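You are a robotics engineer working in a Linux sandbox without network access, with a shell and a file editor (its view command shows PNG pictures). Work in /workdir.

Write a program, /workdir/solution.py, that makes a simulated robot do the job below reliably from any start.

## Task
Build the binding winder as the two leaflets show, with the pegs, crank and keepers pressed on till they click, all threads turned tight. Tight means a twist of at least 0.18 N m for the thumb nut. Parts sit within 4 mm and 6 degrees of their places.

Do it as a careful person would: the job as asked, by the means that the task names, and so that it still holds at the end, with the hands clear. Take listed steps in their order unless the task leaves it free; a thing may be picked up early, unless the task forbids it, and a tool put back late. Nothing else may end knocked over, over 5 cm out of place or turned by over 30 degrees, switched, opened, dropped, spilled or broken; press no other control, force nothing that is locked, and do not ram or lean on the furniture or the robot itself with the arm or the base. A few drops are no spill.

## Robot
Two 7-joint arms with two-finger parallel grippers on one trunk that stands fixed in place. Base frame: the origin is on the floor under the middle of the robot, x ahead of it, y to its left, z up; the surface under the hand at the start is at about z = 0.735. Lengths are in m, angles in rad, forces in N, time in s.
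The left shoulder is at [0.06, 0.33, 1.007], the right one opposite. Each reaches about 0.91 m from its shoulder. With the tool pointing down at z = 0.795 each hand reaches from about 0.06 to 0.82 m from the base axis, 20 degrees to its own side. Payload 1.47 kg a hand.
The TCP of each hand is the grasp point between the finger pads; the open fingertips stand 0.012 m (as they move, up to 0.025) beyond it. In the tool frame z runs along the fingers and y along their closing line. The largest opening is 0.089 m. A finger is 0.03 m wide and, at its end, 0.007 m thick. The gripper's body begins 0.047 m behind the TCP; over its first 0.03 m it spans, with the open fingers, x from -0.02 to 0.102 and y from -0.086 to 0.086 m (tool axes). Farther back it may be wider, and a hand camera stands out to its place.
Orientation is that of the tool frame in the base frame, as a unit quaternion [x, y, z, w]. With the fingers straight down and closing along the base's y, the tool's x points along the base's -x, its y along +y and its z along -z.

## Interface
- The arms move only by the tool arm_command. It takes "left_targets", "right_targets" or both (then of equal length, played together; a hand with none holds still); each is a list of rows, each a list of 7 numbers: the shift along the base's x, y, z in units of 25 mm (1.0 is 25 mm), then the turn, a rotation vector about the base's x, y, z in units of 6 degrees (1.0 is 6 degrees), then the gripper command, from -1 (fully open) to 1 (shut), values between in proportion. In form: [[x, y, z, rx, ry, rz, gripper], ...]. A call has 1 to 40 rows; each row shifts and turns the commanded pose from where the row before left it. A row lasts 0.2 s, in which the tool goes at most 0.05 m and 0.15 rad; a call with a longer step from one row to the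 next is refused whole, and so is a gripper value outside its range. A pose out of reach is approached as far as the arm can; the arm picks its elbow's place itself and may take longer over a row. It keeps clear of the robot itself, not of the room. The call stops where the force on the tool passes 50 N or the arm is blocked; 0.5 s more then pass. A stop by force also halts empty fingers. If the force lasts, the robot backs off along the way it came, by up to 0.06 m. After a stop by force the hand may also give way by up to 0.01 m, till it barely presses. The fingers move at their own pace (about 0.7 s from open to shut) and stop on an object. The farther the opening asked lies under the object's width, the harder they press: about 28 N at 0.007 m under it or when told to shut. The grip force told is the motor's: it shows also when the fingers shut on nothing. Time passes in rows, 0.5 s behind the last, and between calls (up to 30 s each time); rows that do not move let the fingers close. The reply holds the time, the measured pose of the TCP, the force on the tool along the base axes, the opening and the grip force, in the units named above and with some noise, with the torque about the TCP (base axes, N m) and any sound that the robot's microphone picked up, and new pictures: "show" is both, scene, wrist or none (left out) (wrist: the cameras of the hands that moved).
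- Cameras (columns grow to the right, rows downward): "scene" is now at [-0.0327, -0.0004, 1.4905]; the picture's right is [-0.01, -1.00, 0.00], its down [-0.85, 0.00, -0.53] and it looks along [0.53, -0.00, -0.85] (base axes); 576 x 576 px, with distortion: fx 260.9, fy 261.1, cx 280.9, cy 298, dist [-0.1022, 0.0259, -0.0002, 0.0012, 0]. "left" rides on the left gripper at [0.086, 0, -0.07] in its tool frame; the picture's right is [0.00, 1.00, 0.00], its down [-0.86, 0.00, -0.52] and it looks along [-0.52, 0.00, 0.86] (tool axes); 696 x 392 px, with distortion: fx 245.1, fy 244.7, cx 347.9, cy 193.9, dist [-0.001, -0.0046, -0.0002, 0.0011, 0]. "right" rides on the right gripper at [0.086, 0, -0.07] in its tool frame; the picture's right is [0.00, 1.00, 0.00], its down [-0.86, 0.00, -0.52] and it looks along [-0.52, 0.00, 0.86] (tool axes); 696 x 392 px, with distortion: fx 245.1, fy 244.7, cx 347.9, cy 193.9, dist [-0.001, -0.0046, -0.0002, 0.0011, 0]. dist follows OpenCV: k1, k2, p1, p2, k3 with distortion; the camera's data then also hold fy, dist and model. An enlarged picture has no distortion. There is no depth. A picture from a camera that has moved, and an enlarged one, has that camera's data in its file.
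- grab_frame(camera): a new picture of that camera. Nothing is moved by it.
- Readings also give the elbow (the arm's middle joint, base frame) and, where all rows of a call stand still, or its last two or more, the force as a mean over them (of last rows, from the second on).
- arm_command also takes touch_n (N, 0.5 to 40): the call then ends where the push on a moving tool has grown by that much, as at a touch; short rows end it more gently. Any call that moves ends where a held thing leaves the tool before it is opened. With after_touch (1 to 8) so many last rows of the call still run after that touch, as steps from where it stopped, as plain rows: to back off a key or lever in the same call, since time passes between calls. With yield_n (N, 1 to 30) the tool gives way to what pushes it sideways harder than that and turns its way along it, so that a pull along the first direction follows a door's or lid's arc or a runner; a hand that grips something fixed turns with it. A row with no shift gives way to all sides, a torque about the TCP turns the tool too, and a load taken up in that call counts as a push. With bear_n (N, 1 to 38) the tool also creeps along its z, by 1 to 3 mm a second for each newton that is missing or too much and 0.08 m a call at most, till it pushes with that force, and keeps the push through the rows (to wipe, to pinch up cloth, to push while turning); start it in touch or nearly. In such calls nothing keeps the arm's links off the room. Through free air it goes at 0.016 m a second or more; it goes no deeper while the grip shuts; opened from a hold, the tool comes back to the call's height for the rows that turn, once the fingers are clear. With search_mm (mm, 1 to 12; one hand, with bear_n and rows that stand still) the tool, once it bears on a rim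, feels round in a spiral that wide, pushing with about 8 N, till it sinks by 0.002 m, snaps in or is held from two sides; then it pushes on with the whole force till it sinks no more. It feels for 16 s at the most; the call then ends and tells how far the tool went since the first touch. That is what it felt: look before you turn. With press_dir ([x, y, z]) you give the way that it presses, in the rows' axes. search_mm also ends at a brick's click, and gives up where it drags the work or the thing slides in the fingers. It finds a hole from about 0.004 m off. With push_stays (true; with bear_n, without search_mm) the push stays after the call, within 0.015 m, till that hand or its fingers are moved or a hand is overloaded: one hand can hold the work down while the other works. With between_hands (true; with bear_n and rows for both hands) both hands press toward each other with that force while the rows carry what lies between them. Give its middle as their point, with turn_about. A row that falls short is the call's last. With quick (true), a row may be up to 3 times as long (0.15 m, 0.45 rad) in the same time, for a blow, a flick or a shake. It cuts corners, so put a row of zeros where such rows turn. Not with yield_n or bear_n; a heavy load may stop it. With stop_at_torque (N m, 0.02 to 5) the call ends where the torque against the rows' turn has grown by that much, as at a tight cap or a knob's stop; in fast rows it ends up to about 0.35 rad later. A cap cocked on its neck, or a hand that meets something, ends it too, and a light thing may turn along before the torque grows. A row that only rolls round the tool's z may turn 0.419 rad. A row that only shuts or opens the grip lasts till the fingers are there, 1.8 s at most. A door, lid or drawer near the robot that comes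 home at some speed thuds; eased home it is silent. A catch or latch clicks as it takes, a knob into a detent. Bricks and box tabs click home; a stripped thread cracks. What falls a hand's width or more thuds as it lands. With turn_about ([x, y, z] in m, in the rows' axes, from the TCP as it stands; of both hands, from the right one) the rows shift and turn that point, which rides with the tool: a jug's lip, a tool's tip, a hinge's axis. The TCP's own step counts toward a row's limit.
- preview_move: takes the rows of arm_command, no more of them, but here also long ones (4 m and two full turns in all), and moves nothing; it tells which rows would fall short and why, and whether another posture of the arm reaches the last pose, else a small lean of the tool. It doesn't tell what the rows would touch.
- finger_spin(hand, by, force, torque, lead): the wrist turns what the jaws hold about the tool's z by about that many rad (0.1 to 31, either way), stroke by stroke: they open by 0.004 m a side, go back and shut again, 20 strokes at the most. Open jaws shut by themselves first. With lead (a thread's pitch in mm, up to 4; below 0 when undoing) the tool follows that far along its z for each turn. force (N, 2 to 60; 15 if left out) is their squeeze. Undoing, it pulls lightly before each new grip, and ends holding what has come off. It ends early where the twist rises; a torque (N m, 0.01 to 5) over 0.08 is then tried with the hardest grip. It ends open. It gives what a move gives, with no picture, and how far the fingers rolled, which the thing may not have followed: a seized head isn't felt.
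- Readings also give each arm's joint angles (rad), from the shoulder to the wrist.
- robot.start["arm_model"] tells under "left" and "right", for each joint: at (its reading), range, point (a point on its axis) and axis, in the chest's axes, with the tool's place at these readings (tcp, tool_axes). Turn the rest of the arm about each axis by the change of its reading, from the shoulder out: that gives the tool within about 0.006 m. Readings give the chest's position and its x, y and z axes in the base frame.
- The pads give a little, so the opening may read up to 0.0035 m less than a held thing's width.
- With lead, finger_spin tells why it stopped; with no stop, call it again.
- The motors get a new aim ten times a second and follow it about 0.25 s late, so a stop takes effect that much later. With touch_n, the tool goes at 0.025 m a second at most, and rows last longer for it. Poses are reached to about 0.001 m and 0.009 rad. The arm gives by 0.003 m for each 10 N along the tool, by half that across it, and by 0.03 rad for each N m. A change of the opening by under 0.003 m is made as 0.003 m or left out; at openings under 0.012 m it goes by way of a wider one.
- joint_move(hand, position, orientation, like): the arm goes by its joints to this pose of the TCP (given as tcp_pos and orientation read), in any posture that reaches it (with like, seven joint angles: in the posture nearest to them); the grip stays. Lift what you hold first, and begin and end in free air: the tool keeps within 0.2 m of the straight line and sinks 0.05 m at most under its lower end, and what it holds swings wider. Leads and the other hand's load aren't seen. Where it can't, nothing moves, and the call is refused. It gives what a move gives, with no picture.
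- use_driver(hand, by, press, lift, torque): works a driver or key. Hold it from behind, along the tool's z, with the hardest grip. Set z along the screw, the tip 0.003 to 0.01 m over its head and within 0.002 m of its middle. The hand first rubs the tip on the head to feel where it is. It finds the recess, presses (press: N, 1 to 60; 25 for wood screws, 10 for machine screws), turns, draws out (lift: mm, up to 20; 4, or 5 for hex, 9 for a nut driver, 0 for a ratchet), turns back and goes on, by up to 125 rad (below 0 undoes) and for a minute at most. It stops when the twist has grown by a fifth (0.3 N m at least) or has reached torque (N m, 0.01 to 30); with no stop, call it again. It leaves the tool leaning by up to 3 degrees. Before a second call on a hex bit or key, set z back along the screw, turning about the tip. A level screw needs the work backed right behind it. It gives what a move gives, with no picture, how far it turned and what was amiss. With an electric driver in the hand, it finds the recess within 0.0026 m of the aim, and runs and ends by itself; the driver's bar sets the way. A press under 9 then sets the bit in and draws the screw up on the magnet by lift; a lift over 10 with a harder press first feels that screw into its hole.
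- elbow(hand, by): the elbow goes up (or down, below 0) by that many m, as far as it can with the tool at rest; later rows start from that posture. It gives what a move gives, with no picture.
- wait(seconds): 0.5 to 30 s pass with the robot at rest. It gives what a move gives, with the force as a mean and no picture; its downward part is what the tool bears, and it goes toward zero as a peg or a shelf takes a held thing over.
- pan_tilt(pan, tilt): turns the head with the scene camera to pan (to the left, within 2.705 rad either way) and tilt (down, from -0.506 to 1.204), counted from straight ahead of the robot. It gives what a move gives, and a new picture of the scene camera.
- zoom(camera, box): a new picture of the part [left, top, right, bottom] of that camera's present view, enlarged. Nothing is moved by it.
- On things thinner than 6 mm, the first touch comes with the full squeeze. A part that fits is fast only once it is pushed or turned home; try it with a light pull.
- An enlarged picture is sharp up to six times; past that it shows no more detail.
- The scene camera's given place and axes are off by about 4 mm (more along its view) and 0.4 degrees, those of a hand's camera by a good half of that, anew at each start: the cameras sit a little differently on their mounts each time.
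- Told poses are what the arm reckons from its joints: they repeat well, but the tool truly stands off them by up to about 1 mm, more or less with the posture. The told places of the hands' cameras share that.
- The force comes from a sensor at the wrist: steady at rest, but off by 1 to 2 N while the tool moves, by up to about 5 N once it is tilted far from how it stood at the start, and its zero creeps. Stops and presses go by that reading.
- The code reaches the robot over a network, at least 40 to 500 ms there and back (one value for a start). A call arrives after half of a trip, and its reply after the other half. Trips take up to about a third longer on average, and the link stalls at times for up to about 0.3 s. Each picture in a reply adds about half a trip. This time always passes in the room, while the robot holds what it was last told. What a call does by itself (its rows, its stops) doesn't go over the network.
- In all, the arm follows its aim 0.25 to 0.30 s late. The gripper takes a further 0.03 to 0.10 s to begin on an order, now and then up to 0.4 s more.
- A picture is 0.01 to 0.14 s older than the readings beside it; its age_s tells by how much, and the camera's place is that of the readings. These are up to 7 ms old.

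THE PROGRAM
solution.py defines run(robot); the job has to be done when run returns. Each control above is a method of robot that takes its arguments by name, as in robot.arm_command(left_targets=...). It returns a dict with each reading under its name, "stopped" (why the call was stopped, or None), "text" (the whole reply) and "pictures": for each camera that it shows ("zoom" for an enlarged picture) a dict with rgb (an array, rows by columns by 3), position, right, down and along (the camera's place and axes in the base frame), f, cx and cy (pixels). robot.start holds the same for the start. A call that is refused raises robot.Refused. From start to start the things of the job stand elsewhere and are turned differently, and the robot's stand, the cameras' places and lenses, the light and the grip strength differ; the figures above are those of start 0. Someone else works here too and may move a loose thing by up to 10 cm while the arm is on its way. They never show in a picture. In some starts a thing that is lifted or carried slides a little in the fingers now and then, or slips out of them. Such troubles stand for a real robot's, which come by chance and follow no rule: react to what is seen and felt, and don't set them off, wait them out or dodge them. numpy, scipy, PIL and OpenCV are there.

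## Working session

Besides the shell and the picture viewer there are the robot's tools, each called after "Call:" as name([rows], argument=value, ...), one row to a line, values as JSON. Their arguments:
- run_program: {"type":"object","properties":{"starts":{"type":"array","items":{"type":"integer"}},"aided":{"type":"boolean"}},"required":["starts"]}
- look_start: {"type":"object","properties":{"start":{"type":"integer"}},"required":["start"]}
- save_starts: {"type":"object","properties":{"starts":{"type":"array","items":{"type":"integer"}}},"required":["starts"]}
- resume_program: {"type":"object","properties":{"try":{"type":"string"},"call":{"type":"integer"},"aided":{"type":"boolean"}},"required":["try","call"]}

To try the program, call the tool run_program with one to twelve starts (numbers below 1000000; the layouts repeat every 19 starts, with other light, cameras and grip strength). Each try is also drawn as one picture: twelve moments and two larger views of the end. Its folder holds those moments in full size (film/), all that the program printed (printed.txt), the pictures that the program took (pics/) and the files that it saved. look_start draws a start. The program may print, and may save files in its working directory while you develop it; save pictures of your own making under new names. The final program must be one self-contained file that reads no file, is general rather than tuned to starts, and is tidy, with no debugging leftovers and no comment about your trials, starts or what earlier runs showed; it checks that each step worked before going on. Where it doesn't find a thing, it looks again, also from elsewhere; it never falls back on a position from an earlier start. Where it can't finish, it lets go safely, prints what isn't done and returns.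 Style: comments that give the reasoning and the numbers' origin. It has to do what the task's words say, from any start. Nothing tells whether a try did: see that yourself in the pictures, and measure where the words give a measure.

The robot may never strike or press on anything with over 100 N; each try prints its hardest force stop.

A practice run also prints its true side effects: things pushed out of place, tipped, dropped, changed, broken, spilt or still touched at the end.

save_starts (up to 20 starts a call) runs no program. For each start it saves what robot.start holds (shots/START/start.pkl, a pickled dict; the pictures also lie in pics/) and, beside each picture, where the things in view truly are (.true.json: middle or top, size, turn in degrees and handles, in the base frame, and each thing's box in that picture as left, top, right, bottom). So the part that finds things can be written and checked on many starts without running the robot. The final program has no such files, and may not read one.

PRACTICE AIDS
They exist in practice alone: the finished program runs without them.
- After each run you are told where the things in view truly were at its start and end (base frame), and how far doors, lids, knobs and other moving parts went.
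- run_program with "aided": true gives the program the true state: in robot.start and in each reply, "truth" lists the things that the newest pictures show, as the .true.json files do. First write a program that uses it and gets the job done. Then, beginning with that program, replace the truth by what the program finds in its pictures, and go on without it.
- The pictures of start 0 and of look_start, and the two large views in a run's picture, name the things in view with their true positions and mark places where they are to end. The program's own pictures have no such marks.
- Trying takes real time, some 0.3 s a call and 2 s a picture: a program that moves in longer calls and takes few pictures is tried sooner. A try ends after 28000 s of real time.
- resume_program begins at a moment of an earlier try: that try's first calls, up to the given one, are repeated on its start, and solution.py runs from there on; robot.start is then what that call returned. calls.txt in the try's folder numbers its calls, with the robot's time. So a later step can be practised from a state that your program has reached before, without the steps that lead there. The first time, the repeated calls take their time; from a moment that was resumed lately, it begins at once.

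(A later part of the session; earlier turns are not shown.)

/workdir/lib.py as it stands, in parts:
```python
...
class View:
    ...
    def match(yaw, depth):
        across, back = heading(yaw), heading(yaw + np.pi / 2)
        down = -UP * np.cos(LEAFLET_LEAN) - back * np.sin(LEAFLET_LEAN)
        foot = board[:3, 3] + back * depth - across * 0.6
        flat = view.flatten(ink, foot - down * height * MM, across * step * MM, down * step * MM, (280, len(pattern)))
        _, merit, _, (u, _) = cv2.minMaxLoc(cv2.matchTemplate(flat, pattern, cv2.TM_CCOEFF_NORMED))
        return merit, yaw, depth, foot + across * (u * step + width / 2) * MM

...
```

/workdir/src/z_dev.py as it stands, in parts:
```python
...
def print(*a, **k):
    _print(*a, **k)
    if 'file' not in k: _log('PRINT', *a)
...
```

Call:
run_program(starts=[3,0], aided=true)

```text
start 3: the program ran to its end; ended at 670 s after 411 calls; force stops 0; side effects: none; picture: runs/014_start3/film.png
truly, at the start (base frame, m): winder base middle [0.497, 0.069, 0.755], turned 39.0 degrees; forked upright middle [0.224, 0.169, 0.79], turned 166.0 degrees; forked upright middle [0.309, 0.45, 0.781], turned 115.0 degrees; reel axle middle [0.524, -0.136, 0.811], turned 162.0 degrees; binding roll middle [0.33, -0.074, 0.76], turned 71.0 degrees; reel disc middle [0.281, -0.213, 0.75], turned -69.0 degrees; fork keeper middle [0.257, 0.255, 0.754], turned 178.0 degrees; guide peg middle [0.255, 0.089, 0.751], turned -43.0 degrees; fork keeper middle [0.348, 0.006, 0.754], turned -164.0 degrees; guide peg middle [0.409, -0.07, 0.751], turned 159.0 degrees; thumb nut middle [0.331, 0.082, 0.75], turned -86.0 degrees; red crank middle [0.555, 0.376, 0.751], turned 165.0 degrees; spindle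 rest block middle [0.455, -0.19, 0.757], turned -90.0 degrees; winder project board middle [0.38, 0.05, 0.739], turned -90.0 degrees
truly, at the end (base frame, m): winder base middle [0.499, 0.069, 0.755], turned 41.0 degrees; forked upright middle [0.517, 0.117, 0.796], turned 41.0 degrees; forked upright middle [0.449, 0.058, 0.796], turned 41.0 degrees; reel axle middle [0.524, -0.136, 0.811], turned 162.0 degrees; binding roll middle [0.33, -0.074, 0.76], turned 71.0 degrees; reel disc middle [0.281, -0.213, 0.75], turned -69.0 degrees; fork keeper middle [0.517, 0.117, 0.843], turned 41.0 degrees; guide peg middle [0.516, 0.015, 0.782], turned 179.0 degrees; fork keeper middle [0.449, 0.058, 0.843], turned -138.0 degrees; guide peg middle [0.549, 0.043, 0.786], turned 70.0 degrees; thumb nut middle [0.331, 0.082, 0.75], turned -86.0 degrees; red crank middle [0.555, 0.376, 0.751], turned 165.0 degrees
Trying again: the left hand was stopped: stopped in row 5 (left hand): the held thing left the tool; the commanded pose is now the measured one
Trying again: the base is not where it was
Trying again: no way was found for the left arm
Trying again: the base is not where it was
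The binding winder is built.

start 0: the program ran to its end; ended at 727 s after 479 calls; force stops 0; side effects: none; picture: runs/014_start0/film.png
truly, at the start (base frame, m): winder base middle [0.428, -0.008, 0.755], turned -89.0 degrees; forked upright middle [0.433, 0.302, 0.79], turned 48.0 degrees; forked upright middle [0.366, 0.176, 0.79], turned 169.0 degrees; reel axle middle [0.588, -0.231, 0.811], turned -82.0 degrees; binding roll middle [0.31, -0.2, 0.76], turned 142.0 degrees; reel disc middle [0.375, -0.38, 0.75], turned 143.0 degrees; fork keeper middle [0.56, 0.011, 0.754], turned -176.0 degrees; guide peg middle [0.596, 0.158, 0.75], turned -131.0 degrees; fork keeper middle [0.283, 0.298, 0.754], turned -27.0 degrees; guide peg middle [0.464, -0.333, 0.751], turned -25.0 degrees; thumb nut middle [0.477, 0.435, 0.741], turned -158.0 degrees; red crank middle [0.527, 0.196, 0.753], turned -135.0 degrees; winder project board middle [0.438, -0.008, 0.739], turned -89.0 degrees; spindle rest block middle [0.517, -0.246, 0.757], turned -89.0 degrees; leaflet middle [0.767, 0.128, 0.868], turned -84.0 degrees; reel leaflet middle [0.791, -0.398, 0.855], turned -91.0 degrees
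truly, at the end (base frame, m): winder base middle [0.413, -0.003, 0.755], turned -86.0 degrees; forked upright middle [0.435, 0.044, 0.796], turned -86.0 degrees; forked upright middle [0.442, -0.046, 0.796], turned 94.0 degrees; reel axle middle [0.588, -0.231, 0.811], turned -82.0 degrees; binding roll middle [0.31, -0.2, 0.76], turned 142.0 degrees; reel disc middle [0.375, -0.38, 0.75], turned 143.0 degrees; fork keeper middle [0.442, -0.046, 0.843], turned -86.0 degrees; guide peg middle [0.358, 0.016, 0.786], turned 101.0 degrees; fork keeper middle [0.435, 0.044, 0.843], turned -86.0 degrees; guide peg middle [0.362, -0.028, 0.787], turned -37.0 degrees; thumb nut middle [0.477, 0.435, 0.741], turned -158.0 degrees; red crank middle [0.528, 0.195, 0.753], turned -135.0 degrees
Trying again: the upright stuck 6 mm short of its place
Trying again: the base is not where it was
Trying again: the base is not where it was
The binding winder is built.
```

```bash
cd /workdir; sed -n '22,150p' runs/014_start3/log.txt | cut -c1-250 | grep -v " \. j "
```

```text
  30   47.2       {'scene': (array([0., 0., 0.]), array([0., 0., 0.])), 'right': (array([ 1.3,  0.9, -2.8]), array([ 0.1, -1.8, -1.4])), 'left': (array([ 1.7, -0.5,  1.3]), array([-0. , -0.8, -1. ]))}
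  30   47.2 CALIBRATE_HEAD
  37   49.2 TAKE_STOCK
  37   49.2  M2 refind base True share 0.88 moved [-0.  0.  0.] turn [-0.  0. -0.]  1s | truth off [-0.1  0.7 -0.2] tilt 0.2/0 yaw 39.3/39.0
  37   49.2  M3 refind block True share 0.82 moved [0. 0. 0.] turn [0. 0. 0.]  1s 
  37   49.2       base [496.9  69.7 754.8] | truth off [-0.1  0.7 -0.2] tilt 0.2/0 yaw 39.3/39.0
  37   49.2       block [ 455.2 -189.8  757.1] 
  37   49.2       disc [ 280.7 -212.9  750.5] | truth off [-0.3  0.1  0.5] tilt 0.4/0 yaw 0.1/-69.0
  37   49.2       roll [329.6 -73.8 760.1] | truth off [-0.4  0.2  0.1] tilt 0.2/0 yaw 8.5/71.0
  37   49.2       axle [ 523.  -135.4  811.2] | truth off [-1.   0.6  0.2] tilt 0.3/0 yaw -0.5/162.0
  37   49.2       nut [330.6  82.4 750. ] | truth off [-0.4  0.4 -0. ] tilt 0.0/0 yaw 4.6/-86.0
  37   49.2       keeper [347.7   6.4 754. ] | truth off [-0.3  0.4 -0. ] tilt 0.0/0 yaw 16.2/-164.0
  37   49.2       crank [555.  377.6 750.7] | truth off [-0.   1.6 -0.3] tilt 88.1/90 yaw 167.4/165.0
  37   49.2       keeper [256.2 255.6 754. ] | truth off [-0.8  0.6 -0. ] tilt 0.0/0 yaw -3.0/178.0
  37   49.2       peg [409.1 -69.6 750.9] | truth off [ 0.1  0.4 -0.1] tilt 87.9/88 yaw 169.9/159.0
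  37   49.2       upright [309.1 451.2 780.4] | truth off [ 0.1  1.2 -0.6] tilt 0.9/0 yaw 116.5/115.0
  37   49.2       peg [252.8  87.8 752.8] | truth off [-2.2 -1.2  1.8] tilt 92.3/88 yaw -51.6/-43.0
  37   49.2       upright [223.7 169.7 789. ] | truth off [-0.3  0.7 -1. ] tilt 0.3/0 yaw 164.9/166.0
  37   49.2       {'scene': (array([-0.4,  0.1,  0.7]), array([-0.3, -1.7, -0.4])), 'right': (array([ 1.3,  0.9, -2.8]), array([ 0.1, -1.8, -1.4])), 'left': (array([ 1.7, -0.5,  1.3]), array([-0. , -0.8, -1. ]))}
  37   49.2 PLAN M4 peg l w12 tilt18 az50 c0.6 short0 open28 care1 -> l w12 tilt75 az9 c2.0 short8 open28 care1 seat 2s real 100
  37   49.2 TAKE peg
  40   87.3    . a l 2  [230.5  62.3 850.4] F [0.3, 0.2, 0.0] Tz 0.01 w 28.1
  41   87.3  M5 refind peg True share 0.78 moved [ 2.5  1.4 -1.8] turn [-4.7  0.   0. ]  1s | truth off [0.3 0.2 0. ] tilt 87.7/88 yaw -51.6/-43.0
  42   88.9    . a l 1  [238.8  68.1 850.5] F [0.2, 0.3, -0.1] Tz 0.01 w 28.1
  43   90.4    . a l 4  [243.4  75.1 817.7] F [0.4, 0.3, 0.1] Tz 0.01 w 28.1
  44   91.4    . a l 2  [244.4  75.1 816.6] F [0.3, 0.3, 0.0] Tz 0.01 w 28.1
  45   92.5    . a l 2  [243.4  74.9 816.8] F [0.4, 0.3, -0.1] Tz 0.01 w 28.1
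  46   95.0    . a l 9 {'touch_n': 6} [249.6  81.8 777.4] F [0.3, 0.2, 0.1] Tz 0.01 w 28.1
  47   96.2    . a l 3 {'touch_n': 4} [250.2  83.7 772.8] F [0.2, 0.0, 0.1] Tz 0.01 w 28.1
  48   97.3    . a l 1  [250.1  83.7 772.8] F [0.2, 0.1, 0.1] Tz 0.0 w 11.6
  49   99.1    . a l 6  [249.6  83.2 834. ] F [0.2, 0.2, -0.7] Tz 0.0 w 11.6
  49   99.1 INSERT peg
  53  107.7    . a l 3  [509.   51.6 869.3] F [0.2, -0.2, -0.2] Tz 0.07 w 11.6
  57  109.7    . a l 4  [522.7 -18.6 868.5] F [0.1, 0.1, -0.2] Tz 0.02 w 11.6
  60  109.7  M6 measure_load peg  share 0.87 moved [ 0.7 -0.  -1. ] turn [-0.4  0.6  0.2]  1s | truth off [-0.9 -1.   0.2] tilt 0.7/1 yaw -170.4/178.0
  60  109.7  M7 measure_flat base  share 0.66 moved [ 0.1 -1.  -0.9] turn [ 0.2 -0.   0. ]  0s | truth off [ 0.  -0.3 -1. ] tilt 0.1/0 yaw 39.3/39.0
  61  112.1    . a l 2  [492.7  11.  847.8] F [0.1, -0.2, -0.1] Tz 0.07 w 11.6
  62  113.6    . a l 4  [492.4  11.  807.9] F [0.1, -0.1, 0.0] Tz 0.06 w 11.6
  63  114.7    . a l 2  [492.3  11.2 808.9] F [0.0, -0.2, -0.2] Tz 0.06 w 11.6
  64  115.8    . a l 2  [492.3  10.8 808.8] F [0.0, -0.1, 0.0] Tz 0.05 w 11.6
  65  117.7    . a l 14 {'touch_n': 4} [492.5  11.  804.1] F [0.1, -0.1, -0.1] Tz 0.05 w 11.6 stopped in row 7 (left hand): the force on the tool changed by as much as was asked; the commanded pose now lies on the row's line, as far along as the tool
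  66  126.1    . a l 2 {'bear_n': 10, 'search_mm': 4} [495.4  11.7 790.1] F [-0.4, -0.2, 1.0] Tz 0.08 w 11.6 the left tool went since the first touch: [0.003, 0.001, -0.0048] heard: snap stopped in row 2 (left hand): it sank and bears again, or is he
  67  127.3    . a l 2  [495.4  11.7 790.1] F [-0.1, 0.0, 0.5] Tz 0.04 w 27.5
  68  128.6    . a l 3  [476.2   8.3 795. ] F [0.0, 0.0, 0.4] Tz 0.04 w 27.5
  69  130.1    . a l 4  [418.8  -1.4 809.5] F [0.1, -0.1, 0.5] Tz 0.05 w 27.5
  71  130.1  M8 measure_standing peg True share 0.79 moved [ 0.3 -0.3 -1. ] turn [-0.6 -3.2 21.1] seat off [ 2.  -0.8  3.5] 0s | truth off [-0.9 -0.8 -1.1] tilt 2.1/1 yaw -148.8/179.0
  71  130.1 PRESS peg
  72  131.7    . a l 1  [419.   -1.4 809.4] F [0.1, -0.1, 0.5] Tz 0.05 w 0.0
  76  141.3    . a l 1  [517.4  15.3 893.7] F [0.3, 0.0, 0.2] Tz 0.01 w 0.0
  77  141.3  M9 measure_flat base  share 0.93 moved [2.6 0.7 1.2] turn [0.1 0.2 1.4]  0s | truth off [-0.4 -0.7  0.2] tilt 0.2/0 yaw 40.6/41.0
  79  141.3  M10 measure_standing peg True share 0.72 moved [-3.7 -1.   1. ] turn [ 1.2  3.6 -4.8] seat off [ 0.3 -0.2  4.5] 0s | truth off [-0.7 -0.7  1.1] tilt 1.5/1 yaw -152.3/179.0
  80  143.7    . a l 5  [515.1  15.2 845.9] F [0.4, 0.0, 0.3] Tz 0.01 w 0.0
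  81  144.8    . a l 2  [515.1  15.2 845.7] F [0.4, 0.0, 0.3] Tz 0.01 w 0.0
  82  145.8    . a l 2  [516.4  14.3 845.5] F [0.3, 0.0, 0.0] Tz 0.01 w 0.0
  83  148.1    . a l 8 {'touch_n': 4} [515.8  14.8 838.3] F [0.3, 0.0, 0.2] Tz 0.01 w 0.0 stopped in row 8 (left hand): the force on the tool changed by as much as was asked; the commanded pose now lies on the row's line, as far along as the tool got
  84  149.9    . a l 6 {'bear_n': 18} [518.1  13.9 837.6] F [-3.7, 3.2, 18.1] Tz 0.01 w 0.0
  85  151.8    . a l 6 {'bear_n': 28} [518.8  13.6 837.7] F [-6.5, 6.2, 27.9] Tz -0.04 w 0.0
  86  153.7    . a l 6 {'bear_n': 38} [519.7  13.3 837.8] F [-9.1, 8.0, 37.2] Tz -0.04 w 0.0
  87  155.5    . a l 6  [511.5  16.7 871.3] F [0.2, -0.1, -0.1] Tz 0.0 w 0.0
  89  155.5  M11 measure_standing peg True share 0.74 moved [ 1.6 -0.4 -0.7] turn [-0.3 -2.4 -2.5] seat off [ 0.1 -1.   3.8] 0s | truth off [ 0.9 -0.1  1.4] tilt 0.9/1 yaw -154.8/179.0
  89  155.5 PLAN M12 peg l w63 tilt8 az139 c0.7 short0 open79 care1 -> l w63 tilt8 az-53 c0.4 short0 open79 care1 stopover 1s real 235
  89  155.5 TAKE peg
  92  160.8    . a l 2  [413.3 -75.7 847.4] F [0.3, 0.0, 0.1] Tz 0.01 w 79.7
  93  160.8  M13 refind peg True share 0.79 moved [ 0.4 -0.7 -0.4] turn [-0.1  0.   0. ]  1s | truth off [ 0.5 -0.3 -0.5] tilt 87.9/88 yaw 169.9/159.0
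  94  162.4    . a l 1  [414.2 -76.3 847.3] F [0.2, 0.1, 0.0] Tz 0.01 w 79.7
  95  163.9    . a l 4  [409.8 -73.6 812.1] F [0.3, 0.1, 0.0] Tz 0.01 w 79.7
  96  164.9    . a l 2  [410.9 -72.5 813.3] F [0.2, -0.1, 0.0] Tz 0.0 w 79.7
  97  166.0    . a l 2  [410.2 -73.5 812.3] F [0.3, 0.1, 0.1] Tz 0.01 w 79.7
  98  168.5    . a l 9 {'touch_n': 6} [406.1 -69.6 772. ] F [0.5, 0.0, 0.3] Tz 0.02 w 79.7
  99  169.7    . a l 3 {'touch_n': 4} [406.1 -69.6 768.4] F [0.4, 0.0, 0.0] Tz 0.01 w 79.7
 100  171.6    . a l 1  [406.3 -69.6 768.5] F [0.4, 0.3, 0.4] Tz 0.01 w 62.9
 101  173.4    . a l 6  [405.5 -69.3 828. ] F [0.3, 0.2, -0.4] Tz 0.01 w 62.9
 101  173.4 SET_DOWN
 103  177.6    . a l 1  [382.2 199.2 828.6] F [0.4, -0.1, -0.4] Tz -0.01 w 62.9
 104  177.6  M14 measure_load peg  share 0.80 moved [-1.8  0.4  1.4] turn [ 0.3 -0.7  1.2]  0s | truth off [-2.3  1.2 -2. ] tilt 87.4/88 yaw 145.0/-32.0
 105  179.0    . a l 1  [384.6 198.3 830.8] F [0.3, -0.1, -0.5] Tz 0.0 w 62.9
 106  180.4    . a l 4  [384.  197.9 785.2] F [0.2, -0.2, -0.4] Tz 0.0 w 62.9
 107  183.5    . a l 12 {'touch_n': 3} [384.1 197.5 769.6] F [-1.1, 0.4, 3.7] Tz -0.03 w 62.9
 108  184.7    . a l 2  [384.1 197.5 769.5] F [0.2, 0.0, 0.1] Tz 0.0 w 79.1
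 109  186.0    . a l 3  [382.3 199.5 788.7] F [0.3, -0.2, 0.1] Tz 0.0 w 79.1
 110  187.4    . a l 4  [378.6 204.5 848.2] F [0.1, -0.1, 0.0] Tz 0.0 w 79.1
 110  187.4 PLAN M15 peg l w12 tilt29 az39 c0.6 short0 open28 care1 -> l w12 tilt60 az-49 c1.4 short8 open28 care1 seat 1s real 269
 110  187.4 TAKE peg
 112  191.7    . a l 2  [341.2 169.6 846.9] F [0.1, 0.1, 0.1] Tz 0.0 w 27.5
 113  191.7  M16 refind peg True share 0.70 moved [ 3.6  1.1 -1.7] turn [-0.7  0.6 -0. ]  1s | truth off [ 2.1  2.1 -1.6] tilt 88.8/88 yaw 143.4/-34.0
 113  191.7 PLAN M17 peg l w63 tilt8 az151 c0.4 short0 open79 care1 -> l w63 tilt8 az158 c0.2 short0 open79 care1 stopover 1s real 275
 113  191.7 TAKE peg
 115  196.3    . a l 2  [390.2 198.7 847.3] F [0.1, 0.1, 0.0] Tz 0.0 w 79.1
 116  196.3  M18 refind peg True share 0.86 moved [-2.1 -1.8  2. ] turn [ 0.8 -0.5  0. ]  1s | truth off [0.  0.3 0.4] tilt 87.9/88 yaw 144.1/-34.0
 117  198.0    . a l 1  [388.4 197.5 849.6] F [0.3, 0.0, -0.1] Tz 0.0 w 79.1
 118  199.4    . a l 4  [384.5 200.  814.5] F [0.3, 0.1, 0.1] Tz 0.01 w 79.1
 119  200.5    . a l 2  [385.  198.8 814.3] F [0.3, 0.2, 0.0] Tz 0.01 w 79.1
 120  201.5    . a l 2  [384.5 200.  814.1] F [0.4, 0.1, 0.0] Tz 0.0 w 79.1
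 121  204.0    . a l 9 {'touch_n': 6} [378.8 201.5 773.7] F [0.5, 0.2, 0.2] Tz 0.01 w 79.1
 122  205.2    . a l 3 {'touch_n': 4} [378.6 202.4 770.6] F [0.6, 0.1, 0.2] Tz 0.01 w 79.1
 123  207.1    . a l 1  [378.6 202.4 770.8] F [0.6, 0.4, 0.1] Tz 0.01 w 62.9
 124  208.9    . a l 5  [378.6 202.9 828.3] F [0.6, 0.3, 0.0] Tz 0.02 w 0.0 stopped in row 5 (left hand): the held thing left the tool; the commanded pose is now the measured one
 124  208.9 PRINT Trying again: the left hand was stopped: stopped in row 5 (left hand): the held thing left the tool; the commanded pose is now the measured one
 125  210.9    . a l 7  [386.1 199.1 888. ] F [0.3, 0.1, -0.2] Tz 0.0 w 0.0
 125  210.9 TAKE_STOCK
 132  214.8  M19 refind base True share 0.88 moved [-7.1 -9.1 20.1] turn [ -6.  -12.   91.9]  1s | truth off [-8.5 -8.7 20.3] tilt 12.0/0 yaw 133.2/41.0
 132  214.8  M20 refind block True share 0.83 moved [ 0.  -0.1 -0. ] turn [ 0. -0. -0.]  1s 
 132  214.8       peg [542.8  74.7 812.1] | truth off [24.8 59.7 30.1] tilt 11.6/1 yaw -62.1/179.0
 132  214.8       base [492.5  60.3 775.3] | truth off [-8.5 -8.7 20.3] tilt 12.0/0 yaw 133.2/41.0
 132  214.8       block [ 455.2 -189.9  757. ] 
 132  214.8       disc [ 280.7 -212.9  750.5] | truth off [-0.3  0.1  0.5] tilt 0.4/0 yaw 0.1/-69.0
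 132  214.8       roll [329.8 -73.9 760.1] | truth off [-0.2  0.1  0.1] tilt 0.2/0 yaw 4.0/71.0
 132  214.8       axle [ 523.  -135.6  811. ] | truth off [-1.   0.4  0. ] tilt 0.2/0 yaw -9.5/162.0
 132  214.8       nut [330.8  82.2 750. ] | truth off [-0.2  0.2 -0. ] tilt 0.0/0 yaw 5.2/-86.0
 132  214.8       crank [555.  377.5 750.8] | truth off [ 0.   1.5 -0.2] tilt 87.9/90 yaw 167.4/165.0
 132  214.8       keeper [347.7   6.1 754. ] | truth off [-0.3  0.1  0. ] tilt 0.0/0 yaw 16.0/-164.0
 132  214.8       keeper [256.3 255.6 754. ] | truth off [-0.7  0.6 -0. ] tilt 0.0/0 yaw -2.8/178.0
 132  214.8       peg [380.5 199.6 751.1] | truth off [-1.5 -1.4  0.1] tilt 88.0/88 yaw -22.4/-29.0
 132  214.8       upright [309.1 451.2 780.4] | truth off [ 0.1  1.2 -0.6] tilt 0.8/0 yaw 116.5/115.0
```

```bash
cd /workdir; cat > lg.py <<'E'
import sys,re
# lg.py RUN [from to] [-a] : compact log; without -a plain moves are left out
a=[x for x in sys.argv[1:] if x[0]!='-'];full='-a' in sys.argv;lo,hi=(int(a[1]),int(a[2])) if len(a)>2 else (0,99999);stock='-s' in sys.argv
for l in open(f'runs/{a[0]}/log.txt'):
    m=re.match(r'\s*(\d+)\s+([\d.]+) (.*)',l)
    if not m: print(l.rstrip()[:200]);continue
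    n,t,r=int(m[1]),m[2],m[3]
    if not lo<=n<=hi: continue
    if r.startswith('   .'):
        if not full and not re.search('heard|stopped|bear_n|search|since',r): continue
    elif r.startswith('      ') and not stock: continue
    r=r.replace("the force on the tool changed by as much as was asked; the commanded pose now lies on the row's line, as far along as the tool got",'TOUCH').replace('; the commanded pose is now the measured one','')
    r=re.sub(r'\((left|right) hand\)','',r);r=re.sub(r"[{}']|measure_|truth ",'',r);r=re.sub(r'\s+',' ',r).replace('[ ','[').replace(' ]',']')
    r=re.sub(r' Tz -?0\.0\d? ',' ',r) if 'roll' not in r and '-t' not in sys.argv else r
    if '-v' not in sys.argv: r=re.sub(r' turn \[[^\]]*\]| \d+s(?= |$)','',r)
    print(n,r.strip()[:230])
E
python3 lg.py 014_start3 133 999
```

```text
136 M22 refind peg True share 0.81 moved [1.9 1.4 0.1] | off [0.5 -0. 0.2] tilt 87.1/88 yaw -15.5/-29.0
144 INSERT peg
154 M23 load peg share 0.83 moved [0.4 -0.2 -0.7] | off [0.3 0.4 0.7] tilt 11.5/12 yaw 88.6/80.0
154 M24 flat base raised share -0.27 moved [0. 0. 0.] | off [-8.5 -8.7 20.3] tilt 12.0/0 yaw 133.2/41.0
154 PRINT Trying again: the base is not where it was
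155 TAKE_STOCK
163 M25 refind base True share 0.86 moved [8.4 9. -20.6] | off [-0.1 0.3 -0.3] tilt 0.2/0 yaw 40.7/41.0
163 M26 refind block True share 0.83 moved [-0. 0. 0.]
163 SET_DOWN
163 REFUSED joint_move it found no way there; nothing moved
164 REFUSED joint_move it found no way there; nothing moved
165 REFUSED joint_move it found no way there; nothing moved
166 REFUSED joint_move it found no way there; nothing moved
167 REFUSED joint_move it found no way there; nothing moved
168 PRINT Trying again: no way was found for the left arm
169 TAKE_STOCK
176 M27 refind base True share 0.88 moved [-8.3 -9.1 20.5] | off [-8.5 -8.8 20.2] tilt 12.0/0 yaw 133.3/41.0
176 M28 refind block True share 0.83 moved [0. -0. -0.]
176 INSERT peg
186 M29 load peg share 0.82 moved [-0.1 0.1 1.] | off [0.1 0.4 0.4] tilt 10.3/11 yaw 88.6/74.0
186 M30 flat base raised share -0.28 moved [0. 0. 0.] | off [-8.5 -8.8 20.2] tilt 12.0/0 yaw 133.3/41.0
186 PRINT Trying again: the base is not where it was
187 TAKE_STOCK
195 M31 refind base True share 0.86 moved [8.3 9. -20.4] | off [-0.2 0.3 -0.2] tilt 0.2/0 yaw 40.7/41.0
195 M32 refind block True share 0.82 moved [0. 0. 0.]
195 INSERT peg
205 M33 load peg share 0.78 moved [0.5 -0. 0.7] | off [0.2 0.6 1.5] tilt 3.2/3 yaw 85.9/71.0
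205 M34 flat base share 0.69 moved [-0.3 0. 0.8] | off [-0.5 0.3 0.6] tilt 0.2/0 yaw 40.6/41.0
210 . a l 14 touch_n: 4 [553.7 67.4 803.4] F [1.1, -0.6, 0.4] w 11.6 stopped in row 12 : TOUCH
211 . a l 5 bear_n: 12 [553.8 66.6 797.9] F [-1.4, 0.9, 9.8] Tz -0.14 w 11.6
216 M35 standing peg True share 0.86 moved [-0.9 -0.9 -1.] seat off [-1.3 -0.7 6.9] | off [-1.2 -0.8 0.1] tilt 1.2/2 yaw 100.4/70.0
216 PRESS peg
222 M36 flat base share 0.86 moved [-0.1 -1.1 -0.6] | off [-0.6 -0.8 -0.] tilt 0.2/0 yaw 40.8/41.0
224 M37 standing peg True share 0.84 moved [0.6 1. 2.1] seat off [-0.4 0. 9.] | off [-0.7 -0.6 1.7] tilt 1.6/2 yaw 101.8/70.0
228 . a l 9 touch_n: 4 [552.4 42.1 843.3] F [0.4, 0.4, 0.5] w 0.0 stopped in row 9 : TOUCH
229 . a l 6 bear_n: 18 [555.9 41.5 843.1] F [-1.3, 3.6, 17.9] w 0.0
230 . a l 6 bear_n: 28 [560. 40.1 842.3] F [0.7, 3.3, 26.5] w 0.0
231 . a l 6 bear_n: 38 [561.3 39.6 841.8] F [-2.5, 5.6, 37.1] w 0.0
234 M38 standing peg True share 0.84 moved [-1.2 -0.6 -1.] seat off [-1. -0.2 8.] | off [-0.9 -0.2 1.7] tilt 1.2/3 yaw 105.8/70.0
234 PLAN M39 upright l w20 tilt1 az49 c0.1 short0 open36 care1 -> l w20 tilt0 az-29 c0.1 short0 open36 care1 seat real 674
234 TAKE upright
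237 M40 refind upright True share 0.64 moved [-1.2 -2.7 0.5] | off [-1.1 -1.4 -0.2] tilt 0.7/0 yaw 115.1/115.0
245 INSERT upright
254 M41 load upright share 0.76 moved [-2.9 0. 2.] | off [-3.2 3.1 -2.6] tilt 0.7/1 yaw 40.6/41.0
254 M42 flat base share 0.84 moved [0.4 -0. 0.3] | off [-0.3 0.2 0.2] tilt 0.3/0 yaw 41.0/41.0
258 . a l 15 touch_n: 4 [455.8 51.5 853.8] F [0.3, 0.3, 0.6] w 20.0 stopped in row 10 : TOUCH
259 . a l 2 bear_n: 10, search_mm: 4 [452.3 55.2 837.6] F [-0.3, 0.6, 0.9] w 20.0 the left tool went since the first touch: [-0.0038, 0.0042, -0.0163] stopped in row 2 : it sank and bears again, or is held from two sides
264 M43 standing upright True share 0.75 moved [1.1 -3.4 0.7] seat off [-1.6 0.7 -0.] | off [-0.8 0.4 -1.6] tilt 2.6/0 yaw 41.3/41.0
264 PLAN M44 upright l w20 tilt15 az74 c0.1 short0 open36 care1 -> l w20 tilt15 az-50 c0.1 short0 open36 care1 seat real 752
264 TAKE upright
267 M45 refind upright True share 0.69 moved [-0.3 -1.3 -0.6] | off [-0.4 -0.8 -1.6] tilt 0.2/0 yaw 166.3/166.0
274 INSERT upright
284 M46 load upright share 0.71 moved [-1.3 0.4 2.8] | off [-1. 1.6 -1.2] tilt 0.4/1 yaw -138.6/41.0
284 M47 flat base share 0.83 moved [-3.2 1.2 -0.3] | off [-0.5 0.4 -0.] tilt 0.4/0 yaw 41.3/41.0
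289 . a l 15 touch_n: 4 [507. 127.8 841.4] F [0.3, -0.1, 0.5] w 20.0 stopped in row 15 : TOUCH
294 M48 standing upright True share 0.72 moved [-0.5 -0.9 -1.6] seat off [-0.6 -0.6 -0.8] | off [-1.3 -0.3 -3.2] tilt 0.9/0 yaw -138.7/41.0
294 PLAN M49 keeper l w44 tilt0 az22 c0.1 short0 open60 care1 -> l w44 tilt3 az-44 c0.2 short0 open60 care1 seat real 802
294 TAKE keeper
298 M50 refind keeper True share 0.82 moved [1. -0.2 -1.3] | off [0.8 -0.1 -1.3] tilt 0.7/0 yaw 15.8/-164.0
306 INSERT keeper
318 M51 load keeper share 0.96 moved [-0.8 -0.7 -0.4] | off [0.9 0.8 -0.4] tilt 2.6/2 yaw 41.6/-138.0
318 M52 flat base share 0.68 moved [0.5 0.4 -0.4] | off [0. 0.8 -0.5] tilt 0.4/0 yaw 41.2/41.0
318 M53 standing upright True share 0.58 moved [4.3 -0.9 1.5] seat off [0.8 -0.7 1.4] | off [0.5 0.9 -1.1] tilt 0.3/0 yaw 41.8/41.0
323 . a l 14 touch_n: 4 [447.2 58.6 864.8] F [0.2, 0.0, 0.7] w 44.0 stopped in row 13 : TOUCH
324 . a l 5 bear_n: 12 [448. 57.9 864.4] F [-2.0, 2.0, 10.7] w 44.0
330 M54 standing keeper True share 0.92 moved [-1.4 -0.3 0.5] seat off [-0.8 -0.2 2.3] | off [-0.2 0.3 -0.3] tilt 0.0/0 yaw 42.4/-138.0
330 PRESS keeper
335 M55 flat base share 0.85 moved [-0.2 -0.2 0.1] | off [-0.2 0.6 -0.4] tilt 0.2/0 yaw 41.2/41.0
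335 M56 standing upright True share 0.80 moved [0.6 2. -1.2] seat off [1. -0.4 0.3] | off [1.1 2.5 -2.1] tilt 1.8/0 yaw 46.5/42.0
338 M57 standing keeper True share 0.90 moved [-1.3 -2.6 0.6] seat off [-3.3 -0.9 2.9] | off [0. 0.6 -0.6] tilt 0.6/0 yaw 42.3/-138.0
342 . a l 9 touch_n: 4 [448.6 58.3 878.9] F [-0.1, 0.4, 1.2] w 0.0 stopped in row 6 : TOUCH
343 . a l 6 bear_n: 18 [450.2 57.5 878.4] F [-3.2, 3.2, 17.1] w 0.0
344 . a l 6 bear_n: 28 [451.6 56.1 877.7] F [-4.4, 5.2, 26.7] w 0.0 heard: snap
345 . a l 6 bear_n: 38 [453. 55.6 877.9] F [-5.9, 6.3, 37.6] w 0.0
349 M58 standing keeper True share 0.87 moved [0.2 0. -1.] seat off [-3.1 -1.1 1.9] | off [0.2 0.6 -0.6] tilt 0.3/0 yaw 41.4/-138.0
349 PLAN M59 keeper l w44 tilt15 az177 c0.2 short0 open60 care1 -> l w44 tilt15 az40 c0.2 short0 open60 care1 seat real 876
349 TAKE keeper
353 M60 refind keeper True share 0.86 moved [-0.1 -1. -0.4] | off [-0.8 -0.4 -0.5] tilt 0.1/0 yaw -1.7/178.0
361 INSERT keeper
372 M61 load keeper share 0.98 moved [-1.2 -0.4 0.6] | off [1.8 0.5 -0.5] tilt 1.8/0 yaw 41.1/41.0
372 M62 flat base share 0.82 moved [0.5 -0.7 0.1] | off [0.3 -0.1 -0.3] tilt 0.2/0 yaw 41.2/41.0
372 M63 standing upright True share 0.59 moved [1. 0.7 2.] seat off [1.1 -0.2 1.2] | off [0.5 0.7 -1.2] tilt 0.3/0 yaw -138.6/41.0
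377 . a l 14 touch_n: 4 [512.8 113.3 875.7] F [-0.3, 0.6, 1.0] w 44.0 stopped in row 9 : TOUCH
378 . a l 2 bear_n: 10, search_mm: 4 [513.2 114. 870.2] F [-0.4, 0.6, 1.9] w 44.0 the left tool went since the first touch: [-0.0006, 0.001, -0.0055] stopped in row 2 : it sank and bears again, or is held from two sides
379 . a l 5 touch_n: 4 [514. 114. 870.3] F [-0.5, 0.7, 1.3] w 44.0 stopped in row 4 : TOUCH
380 . a l 5 bear_n: 12 [514.6 113.7 870.2] F [-3.2, 3.2, 12.1] w 44.0
386 M64 standing keeper True share 0.95 moved [-2.6 -0.1 -1.2] seat off [-0.2 0.2 2.3] | off [0.6 0.4 -0.4] tilt 0.1/0 yaw 40.9/41.0
386 PRESS keeper
391 M65 flat base share 0.83 moved [-0.4 -0.2 0.2] | off [-1.1 -0.4 -0.1] tilt 0.2/0 yaw 41.2/41.0
391 M66 standing upright True share 0.83 moved [-2.4 -0.3 -0.7] seat off [-1.1 1.1 0.5] | off [-2.5 0.1 -1.6] tilt 0.4/0 yaw -139.2/41.0
394 M67 standing keeper True share 0.84 moved [2. 0.2 0.7] seat off [-1.8 1.4 2.9] | off [-0.5 0.2 -0.2] tilt 0.1/0 yaw 40.9/41.0
398 . a l 8 touch_n: 4 [515.5 117.5 878.6] F [-0.1, 0.3, 1.2] w 0.0 stopped in row 6 : TOUCH
399 . a l 6 bear_n: 18 [517.5 117.2 878.3] F [-4.8, 3.1, 18.6] w 0.0
400 . a l 6 bear_n: 28 [518.6 117. 878.1] F [-7.2, 4.9, 28.1] w 0.0
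401 . a l 6 bear_n: 38 [518.8 116.2 877.6] F [-10.3, 5.7, 36.7] w 0.0 heard: snap
405 M68 standing keeper True share 0.84 moved [0.3 -0.3 -1.5] seat off [-1.9 1.6 1.4] | off [-1.2 -0.1 -0.6] tilt 0.7/0 yaw 40.9/41.0
405 PRINT The binding winder is built.
406 END real 971
```

```bash
cd /workdir; python3 lg.py 014_start0 30 999 | grep -v "refind b"; sed -n 66p <(grep -n "" runs/014_start3/log.txt) >/dev/null; grep "since the first" runs/014_start3/log.txt | head -1 | cut -c100-500
```

```text
31 CALIBRATE_HEAD
38 TAKE_STOCK
38 PLAN M4 peg l w12 tilt4 az-153 c0.4 short0 open28 care1 -> l w12 tilt8 az-98 c0.3 short0 open28 care1 stopover real 93
38 TAKE peg
42 M5 refind peg True share 0.82 moved [1. -1.7 -1.3] | off [1.3 -1. -1.4] tilt 95.5/90 yaw 170.0/-131.0
50 SET_DOWN
53 M6 load peg share 0.90 moved [-0.7 -0.9 -0.3] | off [-2.2 -0.2 -1.6] tilt 81.9/83 yaw -131.2/82.0
56 . a l 12 touch_n: 3 [440.9 144.8 772.] F [0.6, 0.3, 0.0] w 11.5 stopped in row 12 : TOUCH
59 PLAN M7 peg l w12 tilt15 az37 c0.4 short0 open28 care1 -> l w12 tilt75 az-119 c1.5 short8 open28 care1 seat real 150
59 TAKE peg
63 M8 refind peg True share 0.78 moved [1.8 0.6 -0.1] | off [0.2 0.3 0.] tilt 87.7/88 yaw -99.6/93.0
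71 INSERT peg
82 M9 load peg share 0.85 moved [-0.1 -0.1 -0.7] | off [0.2 0.5 -0.8] tilt 0.4/0 yaw 60.7/96.0
82 M10 flat base share 0.65 moved [0.3 -0.9 -0.3] | off [0.3 -0.2 -0.2] tilt 0.3/0 yaw -89.3/-89.0
87 . a l 14 touch_n: 4 [387.5 33.1 804.6] F [0.7, 1.8, -0.9] w 12.0 stopped in row 7 : TOUCH
88 . a l 2 bear_n: 10, search_mm: 4 [387.9 33.9 794.6] F [0.7, 1.9, -0.3] w 12.0 the left tool went since the first touch: [0.0003, 0.0008, -0.0052] stopped in row 2 : it sank and bears again, or is held from two sides
93 M11 standing peg True share 0.89 moved [-0.5 -0.3 -0.2] seat off [-0.1 -0.6 6.9] | off [-0.2 -0.5 -0.7] tilt 0.8/1 yaw 69.9/96.0
93 PRESS peg
99 M12 flat base share 0.82 moved [-0.5 0.3 0.2] | off [-0.2 0.1 -0.] tilt 0.0/0 yaw -89.3/-89.0
101 M13 standing peg True share 0.73 moved [0.4 -0.9 -1.2] seat off [0.4 -0.1 5.7] | off [-0.4 -1.2 -1.8] tilt 0.5/1 yaw 70.9/96.0
105 . a l 8 touch_n: 4 [375.4 12.4 842.8] F [0.2, 0.4, 0.5] w 0.0 stopped in row 6 : TOUCH
106 . a l 6 bear_n: 18 [378.2 9.3 842.5] F [-2.8, 1.5, 17.7] w 0.0
107 . a l 6 bear_n: 28 [378. 8.8 842.3] F [-5.2, 4.8, 29.2] Tz 0.12 w 0.0
108 . a l 6 bear_n: 38 [378.4 8.3 842.] F [-8.5, 7.4, 38.8] Tz 0.15 w 0.0
111 M14 standing peg True share 0.73 moved [-0.2 0.3 -1.1] seat off [0.5 0.3 4.6] | off [-0.6 -0.9 -1.9] tilt 0.8/2 yaw 72.5/96.0
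111 PLAN M15 peg r w63 tilt8 az7 c1.5 short0 open79 care1 -> r w63 tilt8 az113 c0.5 short0 open79 care1 stopover real 247
111 TAKE peg
116 M16 refind peg True share 0.90 moved [2.2 -0.3 0.7] | off [-0.4 0.3 0.8] tilt 87.8/88 yaw -175.2/-25.0
116 PLAN M17 peg r w12 tilt8 az5 c3.8 short0 open19 care0.4 -> r w12 tilt8 az23 c0.8 short0 open28 care0.4 stopover real 264
116 TAKE peg
120 M18 refind peg True share 0.90 moved [0.2 0.8 -0.7] | off [-0.2 1.1 0.1] tilt 87.8/88 yaw -174.7/-25.0
126 . a r 3 touch_n: 4 [454.6 -365.2 771.5] F [0.7, -0.5, 0.5] w 19.2 stopped in row 3 : TOUCH
128 SET_DOWN
131 M19 load peg share 0.87 moved [0.3 0.3 -0.6] | off [0.4 0.4 0.6] tilt 88.3/88 yaw 174.4/3.0
134 . a r 12 touch_n: 3 [407.3 -201.9 771.1] F [0.0, 0.0, 0.0] w 11.5 stopped in row 12 : TOUCH
137 PLAN M20 peg r w12 tilt15 az-53 c0.4 short0 open28 care1 -> r w12 tilt75 az106 c1.4 short8 open28 care1 seat real 309
137 TAKE peg
140 M21 refind peg True share 0.71 moved [0.9 -2.9 -1.7] | off [0.1 -2.1 -1.6] tilt 89.7/88 yaw -175.1/3.0
140 PLAN M22 peg l w63 tilt7 az10 c0.7 short0 open79 care1 -> l w63 tilt8 az113 c0.4 short0 open79 care1 stopover real 315
140 TAKE peg
146 M23 refind peg True share 0.85 moved [0.2 2.5 1.9] | off [0.4 0.4 0.2] tilt 87.9/88 yaw 171.5/3.0
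154 SET_DOWN
158 M24 load peg share 0.85 moved [-1.2 0.2 0.7] | off [0. 1.4 -0.7] tilt 87.7/88 yaw 96.7/94.0
161 . a l 11 touch_n: 3 [446.7 139.7 769.1] F [0.1, 0.0, 0.6] w 62.8 stopped in row 11 : TOUCH
164 PLAN M25 peg r w12 tilt15 az37 c0.5 short0 open28 care1 -> r w12 tilt75 az106 c1.4 short8 open28 care1 seat real 359
164 TAKE peg
171 M26 refind peg True share 0.76 moved [0.5 -2. 0.1] | off [0.1 -0.4 0.1] tilt 88.0/88 yaw 97.0/94.0
179 INSERT peg
190 M27 load peg share 0.84 moved [0.2 -0.2 -1.2] | off [-0. -0.9 -0.5] tilt 0.5/0 yaw -74.5/-40.0
190 M28 flat base share 0.71 moved [0.3 -1.1 -0.6] | off [0.1 -1. -0.6] tilt 0.1/0 yaw -89.1/-89.0
195 . a r 15 touch_n: 4 [383.2 -52.5 801.9] F [-1.3, 0.8, 1.7] Tz -0.17 w 12.0 stopped in row 11 : TOUCH
196 . a r 5 bear_n: 12 [382.9 -52.3 798.9] F [-1.1, 0.6, 6.1] Tz -0.16 w 12.0
201 M29 standing peg True share 0.90 moved [0.7 -0.3 0.6] seat off [-0.5 0.3 11.4] | off [0.1 -1.5 0.3] tilt 0.8/2 yaw -77.1/-39.0
201 PRESS peg
206 M30 flat base share 0.87 moved [0.4 0.8 0.8] | off [0.5 -0.2 0.2] tilt 0.1/0 yaw -89.1/-89.0
208 M31 standing peg True share 0.70 moved [-1.1 0.5 0.4] seat off [0.1 0.3 11.8] | off [-0.6 -0.3 1.4] tilt 2.0/2 yaw -87.3/-39.0
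212 . a r 9 touch_n: 4 [376.1 -29.6 845.1] F [0.4, -0.6, 0.6] w 0.0 stopped in row 9 : TOUCH
213 . a r 6 bear_n: 18 [379.1 -27.8 843.] F [-1.0, -3.3, 17.5] w 0.0
214 . a r 6 bear_n: 28 [380. -27.5 842.8] F [-4.1, -6.9, 27.7] w 0.0
215 . a r 6 bear_n: 38 [380.5 -27.1 842.6] F [-4.7, -8.4, 36.6] w 0.0
218 M32 standing peg True share 0.64 moved [1.5 0.3 -8.3] seat off [0.3 0.7 3.5] | off [0.9 0. -3.9] tilt 2.4/2 yaw -84.8/-41.0
218 PLAN M33 upright l w20 tilt0 az37 c0.0 short0 open36 care1 -> l w20 tilt0 az114 c0.1 short0 open36 care1 seat real 461
218 TAKE upright
223 M34 refind upright True share 0.72 moved [1.2 -1.8 -3.8] | off [1.9 -0.7 -3.8] tilt 1.0/0 yaw 47.0/48.0
231 INSERT upright
240 M35 load upright share 0.69 moved [-0.1 -0.5 -1.8] | off [-2.6 0.9 -2.3] tilt 0.8/1 yaw 90.7/-89.0
240 M36 flat base share 0.83 moved [-0. 0.8 -0.1] | off [-0.5 0.6 0.1] tilt 0.2/0 yaw -89.3/-89.0
245 . a l 15 touch_n: 4 [446.2 38.1 849.7] F [0.0, 0.5, -0.1] w 19.9 stopped in row 10 : TOUCH
246 . a l 5 bear_n: 12 [447.3 37.6 841.1] F [0.8, 0.0, -1.4] w 19.9
247 PRINT Trying again: the upright stuck 6 mm short of its place
248 TAKE_STOCK
255 INSERT upright
265 M39 load upright share 0.74 moved [0.2 -0.1 -0.4] | off [0.9 2. -1.8] tilt 0.1/1 yaw 0.4/-179.0
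265 M40 flat base raised share -0.09 moved [0. 0. 0.] | off [27.1 -14.9 0.1] tilt 0.0/0 yaw 0.5/-86.0
265 PRINT Trying again: the base is not where it was
266 TAKE_STOCK
274 SET_DOWN
278 M43 load upright share 0.74 moved [-0.2 -0.1 0.2] | off [0.7 2.4 -1.3] tilt 0.2/1 yaw 0.1/-179.0
284 PLAN M44 upright l w20 tilt0 az77 c0.0 short0 open36 care1 -> l w20 tilt0 az19 c0.0 short0 open36 care1 seat real 662
284 TAKE upright
288 M45 refind upright True share 0.75 moved [-0.4 -3.5 -3.4] | off [0.7 -2.4 -3.4] tilt 1.2/0 yaw 0.4/-179.0
296 INSERT upright
305 M46 load upright share 0.76 moved [0.1 -0.5 -1.9] | off [-0.7 -1.9 -1.5] tilt 0.1/1 yaw 3.9/-176.0
305 M47 flat base raised share -0.32 moved [0. 0. 0.] | off [9.7 11.5 0.2] tilt 0.1/0 yaw 4.3/-86.0
305 PRINT Trying again: the base is not where it was
306 TAKE_STOCK
313 INSERT upright
323 M50 load upright share 0.67 moved [-0.1 0.3 0.1] | off [2.7 0.5 -1.5] tilt 0.6/1 yaw 94.1/-86.0
323 M51 flat base share 0.93 moved [0.2 0.2 -0.6] | off [0.7 1. -0.5] tilt 0.0/0 yaw -85.8/-86.0
327 . a l 15 touch_n: 4 [429.8 44.8 834.8] F [1.1, 0.2, 0.3] w 19.9 stopped in row 15 : TOUCH
332 M52 standing upright True share 0.69 moved [1.5 -0.1 -3.5] seat off [-0.4 1.5 -2.6] | off [3.5 0.8 -5.1] tilt 0.9/0 yaw 94.1/-86.0
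332 PLAN M53 upright l w20 tilt0 az-4 c0.0 short0 open36 care1 -> l w20 tilt0 az43 c0.1 short0 open36 care1 seat real 778
332 TAKE upright
335 M54 refind upright True share 0.72 moved [0.1 2.2 -3.9] | off [0.7 3. -4.] tilt 1.3/0 yaw -11.4/169.0
343 INSERT upright
353 M55 load upright share 0.73 moved [0.3 -0.7 -2.3] | off [2.4 -0.5 -1.3] tilt 1.0/2 yaw 93.9/94.0
353 M56 flat base share 0.83 moved [-0.2 0.2 -0.1] | off [0.5 0.2 -0.6] tilt 0.8/0 yaw -85.5/-85.0
358 . a l 15 touch_n: 4 [436.2 -46.6 835.1] F [0.9, 0.0, 0.4] w 19.9 stopped in row 14 : TOUCH
359 . a l 5 bear_n: 12 [436.7 -46.8 835.] F [-1.5, 3.5, 10.8] w 19.9
364 M57 standing upright True share 0.76 moved [0.4 1.3 -3.2] seat off [0.4 0.3 -1.1] | off [2.9 0.4 -4.3] tilt 0.9/0 yaw 94.3/95.0
364 PLAN M58 keeper l w44 tilt15 az153 c0.2 short0 open60 care1 -> l w44 tilt14 az-88 c0.1 short0 open60 care1 seat real 836
364 TAKE keeper
368 M59 refind keeper True share 0.73 moved [0.3 -1. -1.7] | off [0.8 -0.1 -1.7] tilt 1.4/0 yaw 152.6/-27.0
376 INSERT keeper
387 M60 load keeper share 0.92 moved [0.2 0.2 -0.5] | off [-0.2 -1.1 -1.1] tilt 0.5/0 yaw -85.9/-85.0
387 M61 flat base share 0.87 moved [-1.5 0.6 0.1] | off [0. 0.7 -0.5] tilt 0.4/0 yaw -85.8/-85.0
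387 M62 standing upright True share 0.61 moved [-2.9 -1. 4.1] seat off [0.6 -0.8 1.5] | off [0.1 -0.4 -1.2] tilt 0.3/0 yaw 94.3/-86.0
392 . a l 14 touch_n: 4 [435. 37.7 873.] F [0.0, -0.3, -0.2] w 43.9 stopped in row 9 : TOUCH
393 . a l 2 bear_n: 10, search_mm: 4 [433.7 37.1 867.3] F [-0.8, -0.1, 8.7] w 43.9 the left tool went since the first touch: [-0.0008, -0.0001, -0.0001]
394 . a l 5 bear_n: 12 [434.2 36.8 867.3] F [-0.6, 0.4, 12.1] w 43.9
400 M63 standing keeper True share 0.87 moved [0.1 1. 0.6] seat off [-0.2 0.2 2.2] | off [0.4 0.1 -0.6] tilt 1.7/0 yaw -86.3/-86.0
400 PRESS keeper
406 M64 flat base share 0.94 moved [-0.3 -0.4 0.4] | off [-0.2 0.3 -0.1] tilt 0.1/0 yaw -85.8/-85.0
406 M65 standing upright True share 0.85 moved [1.5 2.4 -2.] seat off [-1.8 0.9 -0.5] | off [1.1 1.6 -2.6] tilt 0.4/0 yaw 94.4/-85.0
409 M66 standing keeper True share 0.83 moved [-0.3 -1. 2.] seat off [-1.4 0.4 4.2] | off [0.7 0.8 0.1] tilt 0.3/0 yaw -86.0/-86.0
413 . a l 8 touch_n: 4 [434.1 44.6 878.6] F [0.0, 0.2, 0.0] w 0.0 stopped in row 6 : TOUCH
414 . a l 6 bear_n: 18 [436.1 42.3 878.4] F [-4.0, 1.5, 18.1] w 0.0
415 . a l 6 bear_n: 28 [436.5 41.2 878.3] F [-5.8, 2.2, 27.7] w 0.0
416 . a l 6 bear_n: 38 [437.4 40. 877.7] F [-8.2, 4.1, 38.0] w 0.0 heard: snap
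420 M67 standing keeper True share 0.82 moved [0.7 -0.1 -0.9] seat off [-1.5 -0.3 3.3] | off [0.3 0.8 0.2] tilt 0.4/0 yaw -86.0/-86.0
420 PLAN M68 keeper l w20 tilt0 az85 c0.4 short0 open36 care1 -> l w20 tilt2 az-121 c0.3 short3 open36 care1 seat real 964
420 TAKE keeper
425 M69 refind keeper True share 0.84 moved [-0.3 -0.6 -0.9] | off [-0.3 -0.4 -0.9] tilt 0.0/0 yaw 3.4/-176.0
433 INSERT keeper
446 M70 load keeper share 0.97 moved [-0.9 0.3 0.] | off [1.2 0. -1.1] tilt 1.0/2 yaw 94.1/-86.0
446 M71 flat base share 0.87 moved [1. 0.1 0.1] | off [0.8 0.4 -0.1] tilt 0.7/0 yaw -85.6/-86.0
446 M72 standing upright True share 0.61 moved [-0.5 -0.4 2.2] seat off [0.2 0.3 1.2] | off [0.7 0.3 -1.5] tilt 0.3/0 yaw 94.1/95.0
451 . a l 11 touch_n: 4 [435.5 -45. 866.4] F [0.1, 0.0, 0.5] w 19.9 stopped in row 11 : TOUCH
452 . a l 5 bear_n: 12 [435.7 -46.3 865.7] F [-2.0, 1.1, 11.6] w 19.9
458 M73 standing keeper True share 0.91 moved [-0. 2.3 -4.1] seat off [0.4 -0.6 0.8] | off [1.3 0.7 -2.1] tilt 0.7/0 yaw 94.2/-86.0
458 PRESS keeper
463 M74 flat base share 0.86 moved [-0.4 -0.5 -0.2] | off [-0.6 -0.1 -0.3] tilt 0.1/0 yaw -85.7/-86.0
463 M75 standing upright True share 0.80 moved [-0.7 2. -1.4] seat off [-2.9 -0.3 -0.2] | off [-0.4 2.2 -2.6] tilt 0.8/0 yaw 94.0/94.0
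466 M76 standing keeper True share 0.94 moved [-0.3 -1.2 3.1] seat off [-0.8 -0. 4.] | off [-0. 0.9 -0.2] tilt 0.3/0 yaw 94.3/-86.0
470 . a l 8 touch_n: 4 [441.4 -44.4 878.7] F [-0.1, 0.3, 0.3] w 0.0 stopped in row 7 : TOUCH
471 . a l 6 bear_n: 18 [442.5 -47.4 878.3] F [-2.8, 1.8, 17.3] w 0.0
472 . a l 6 bear_n: 28 [443. -47.9 877.5] F [-6.6, 4.7, 28.9] w 0.0 heard: snap
473 . a l 6 bear_n: 38 [443.5 -49.3 877.6] F [-8.9, 6.1, 37.7] w 0.0
477 M77 standing keeper True share 0.93 moved [0.7 -0.6 -1.3] seat off [-1.4 -0.6 2.6] | off [-0.3 1.3 -0.5] tilt 0.7/0 yaw 94.5/-86.0
477 PRINT The binding winder is built.
479 END real 1058
08 w 11.6 the left tool went since the first touch: [0.003, 0.001, -0.0048] heard: snap stopped in row 2 (left hand): it sank and bears again, or is held from two sides; the commanded pose is now the measured one
```

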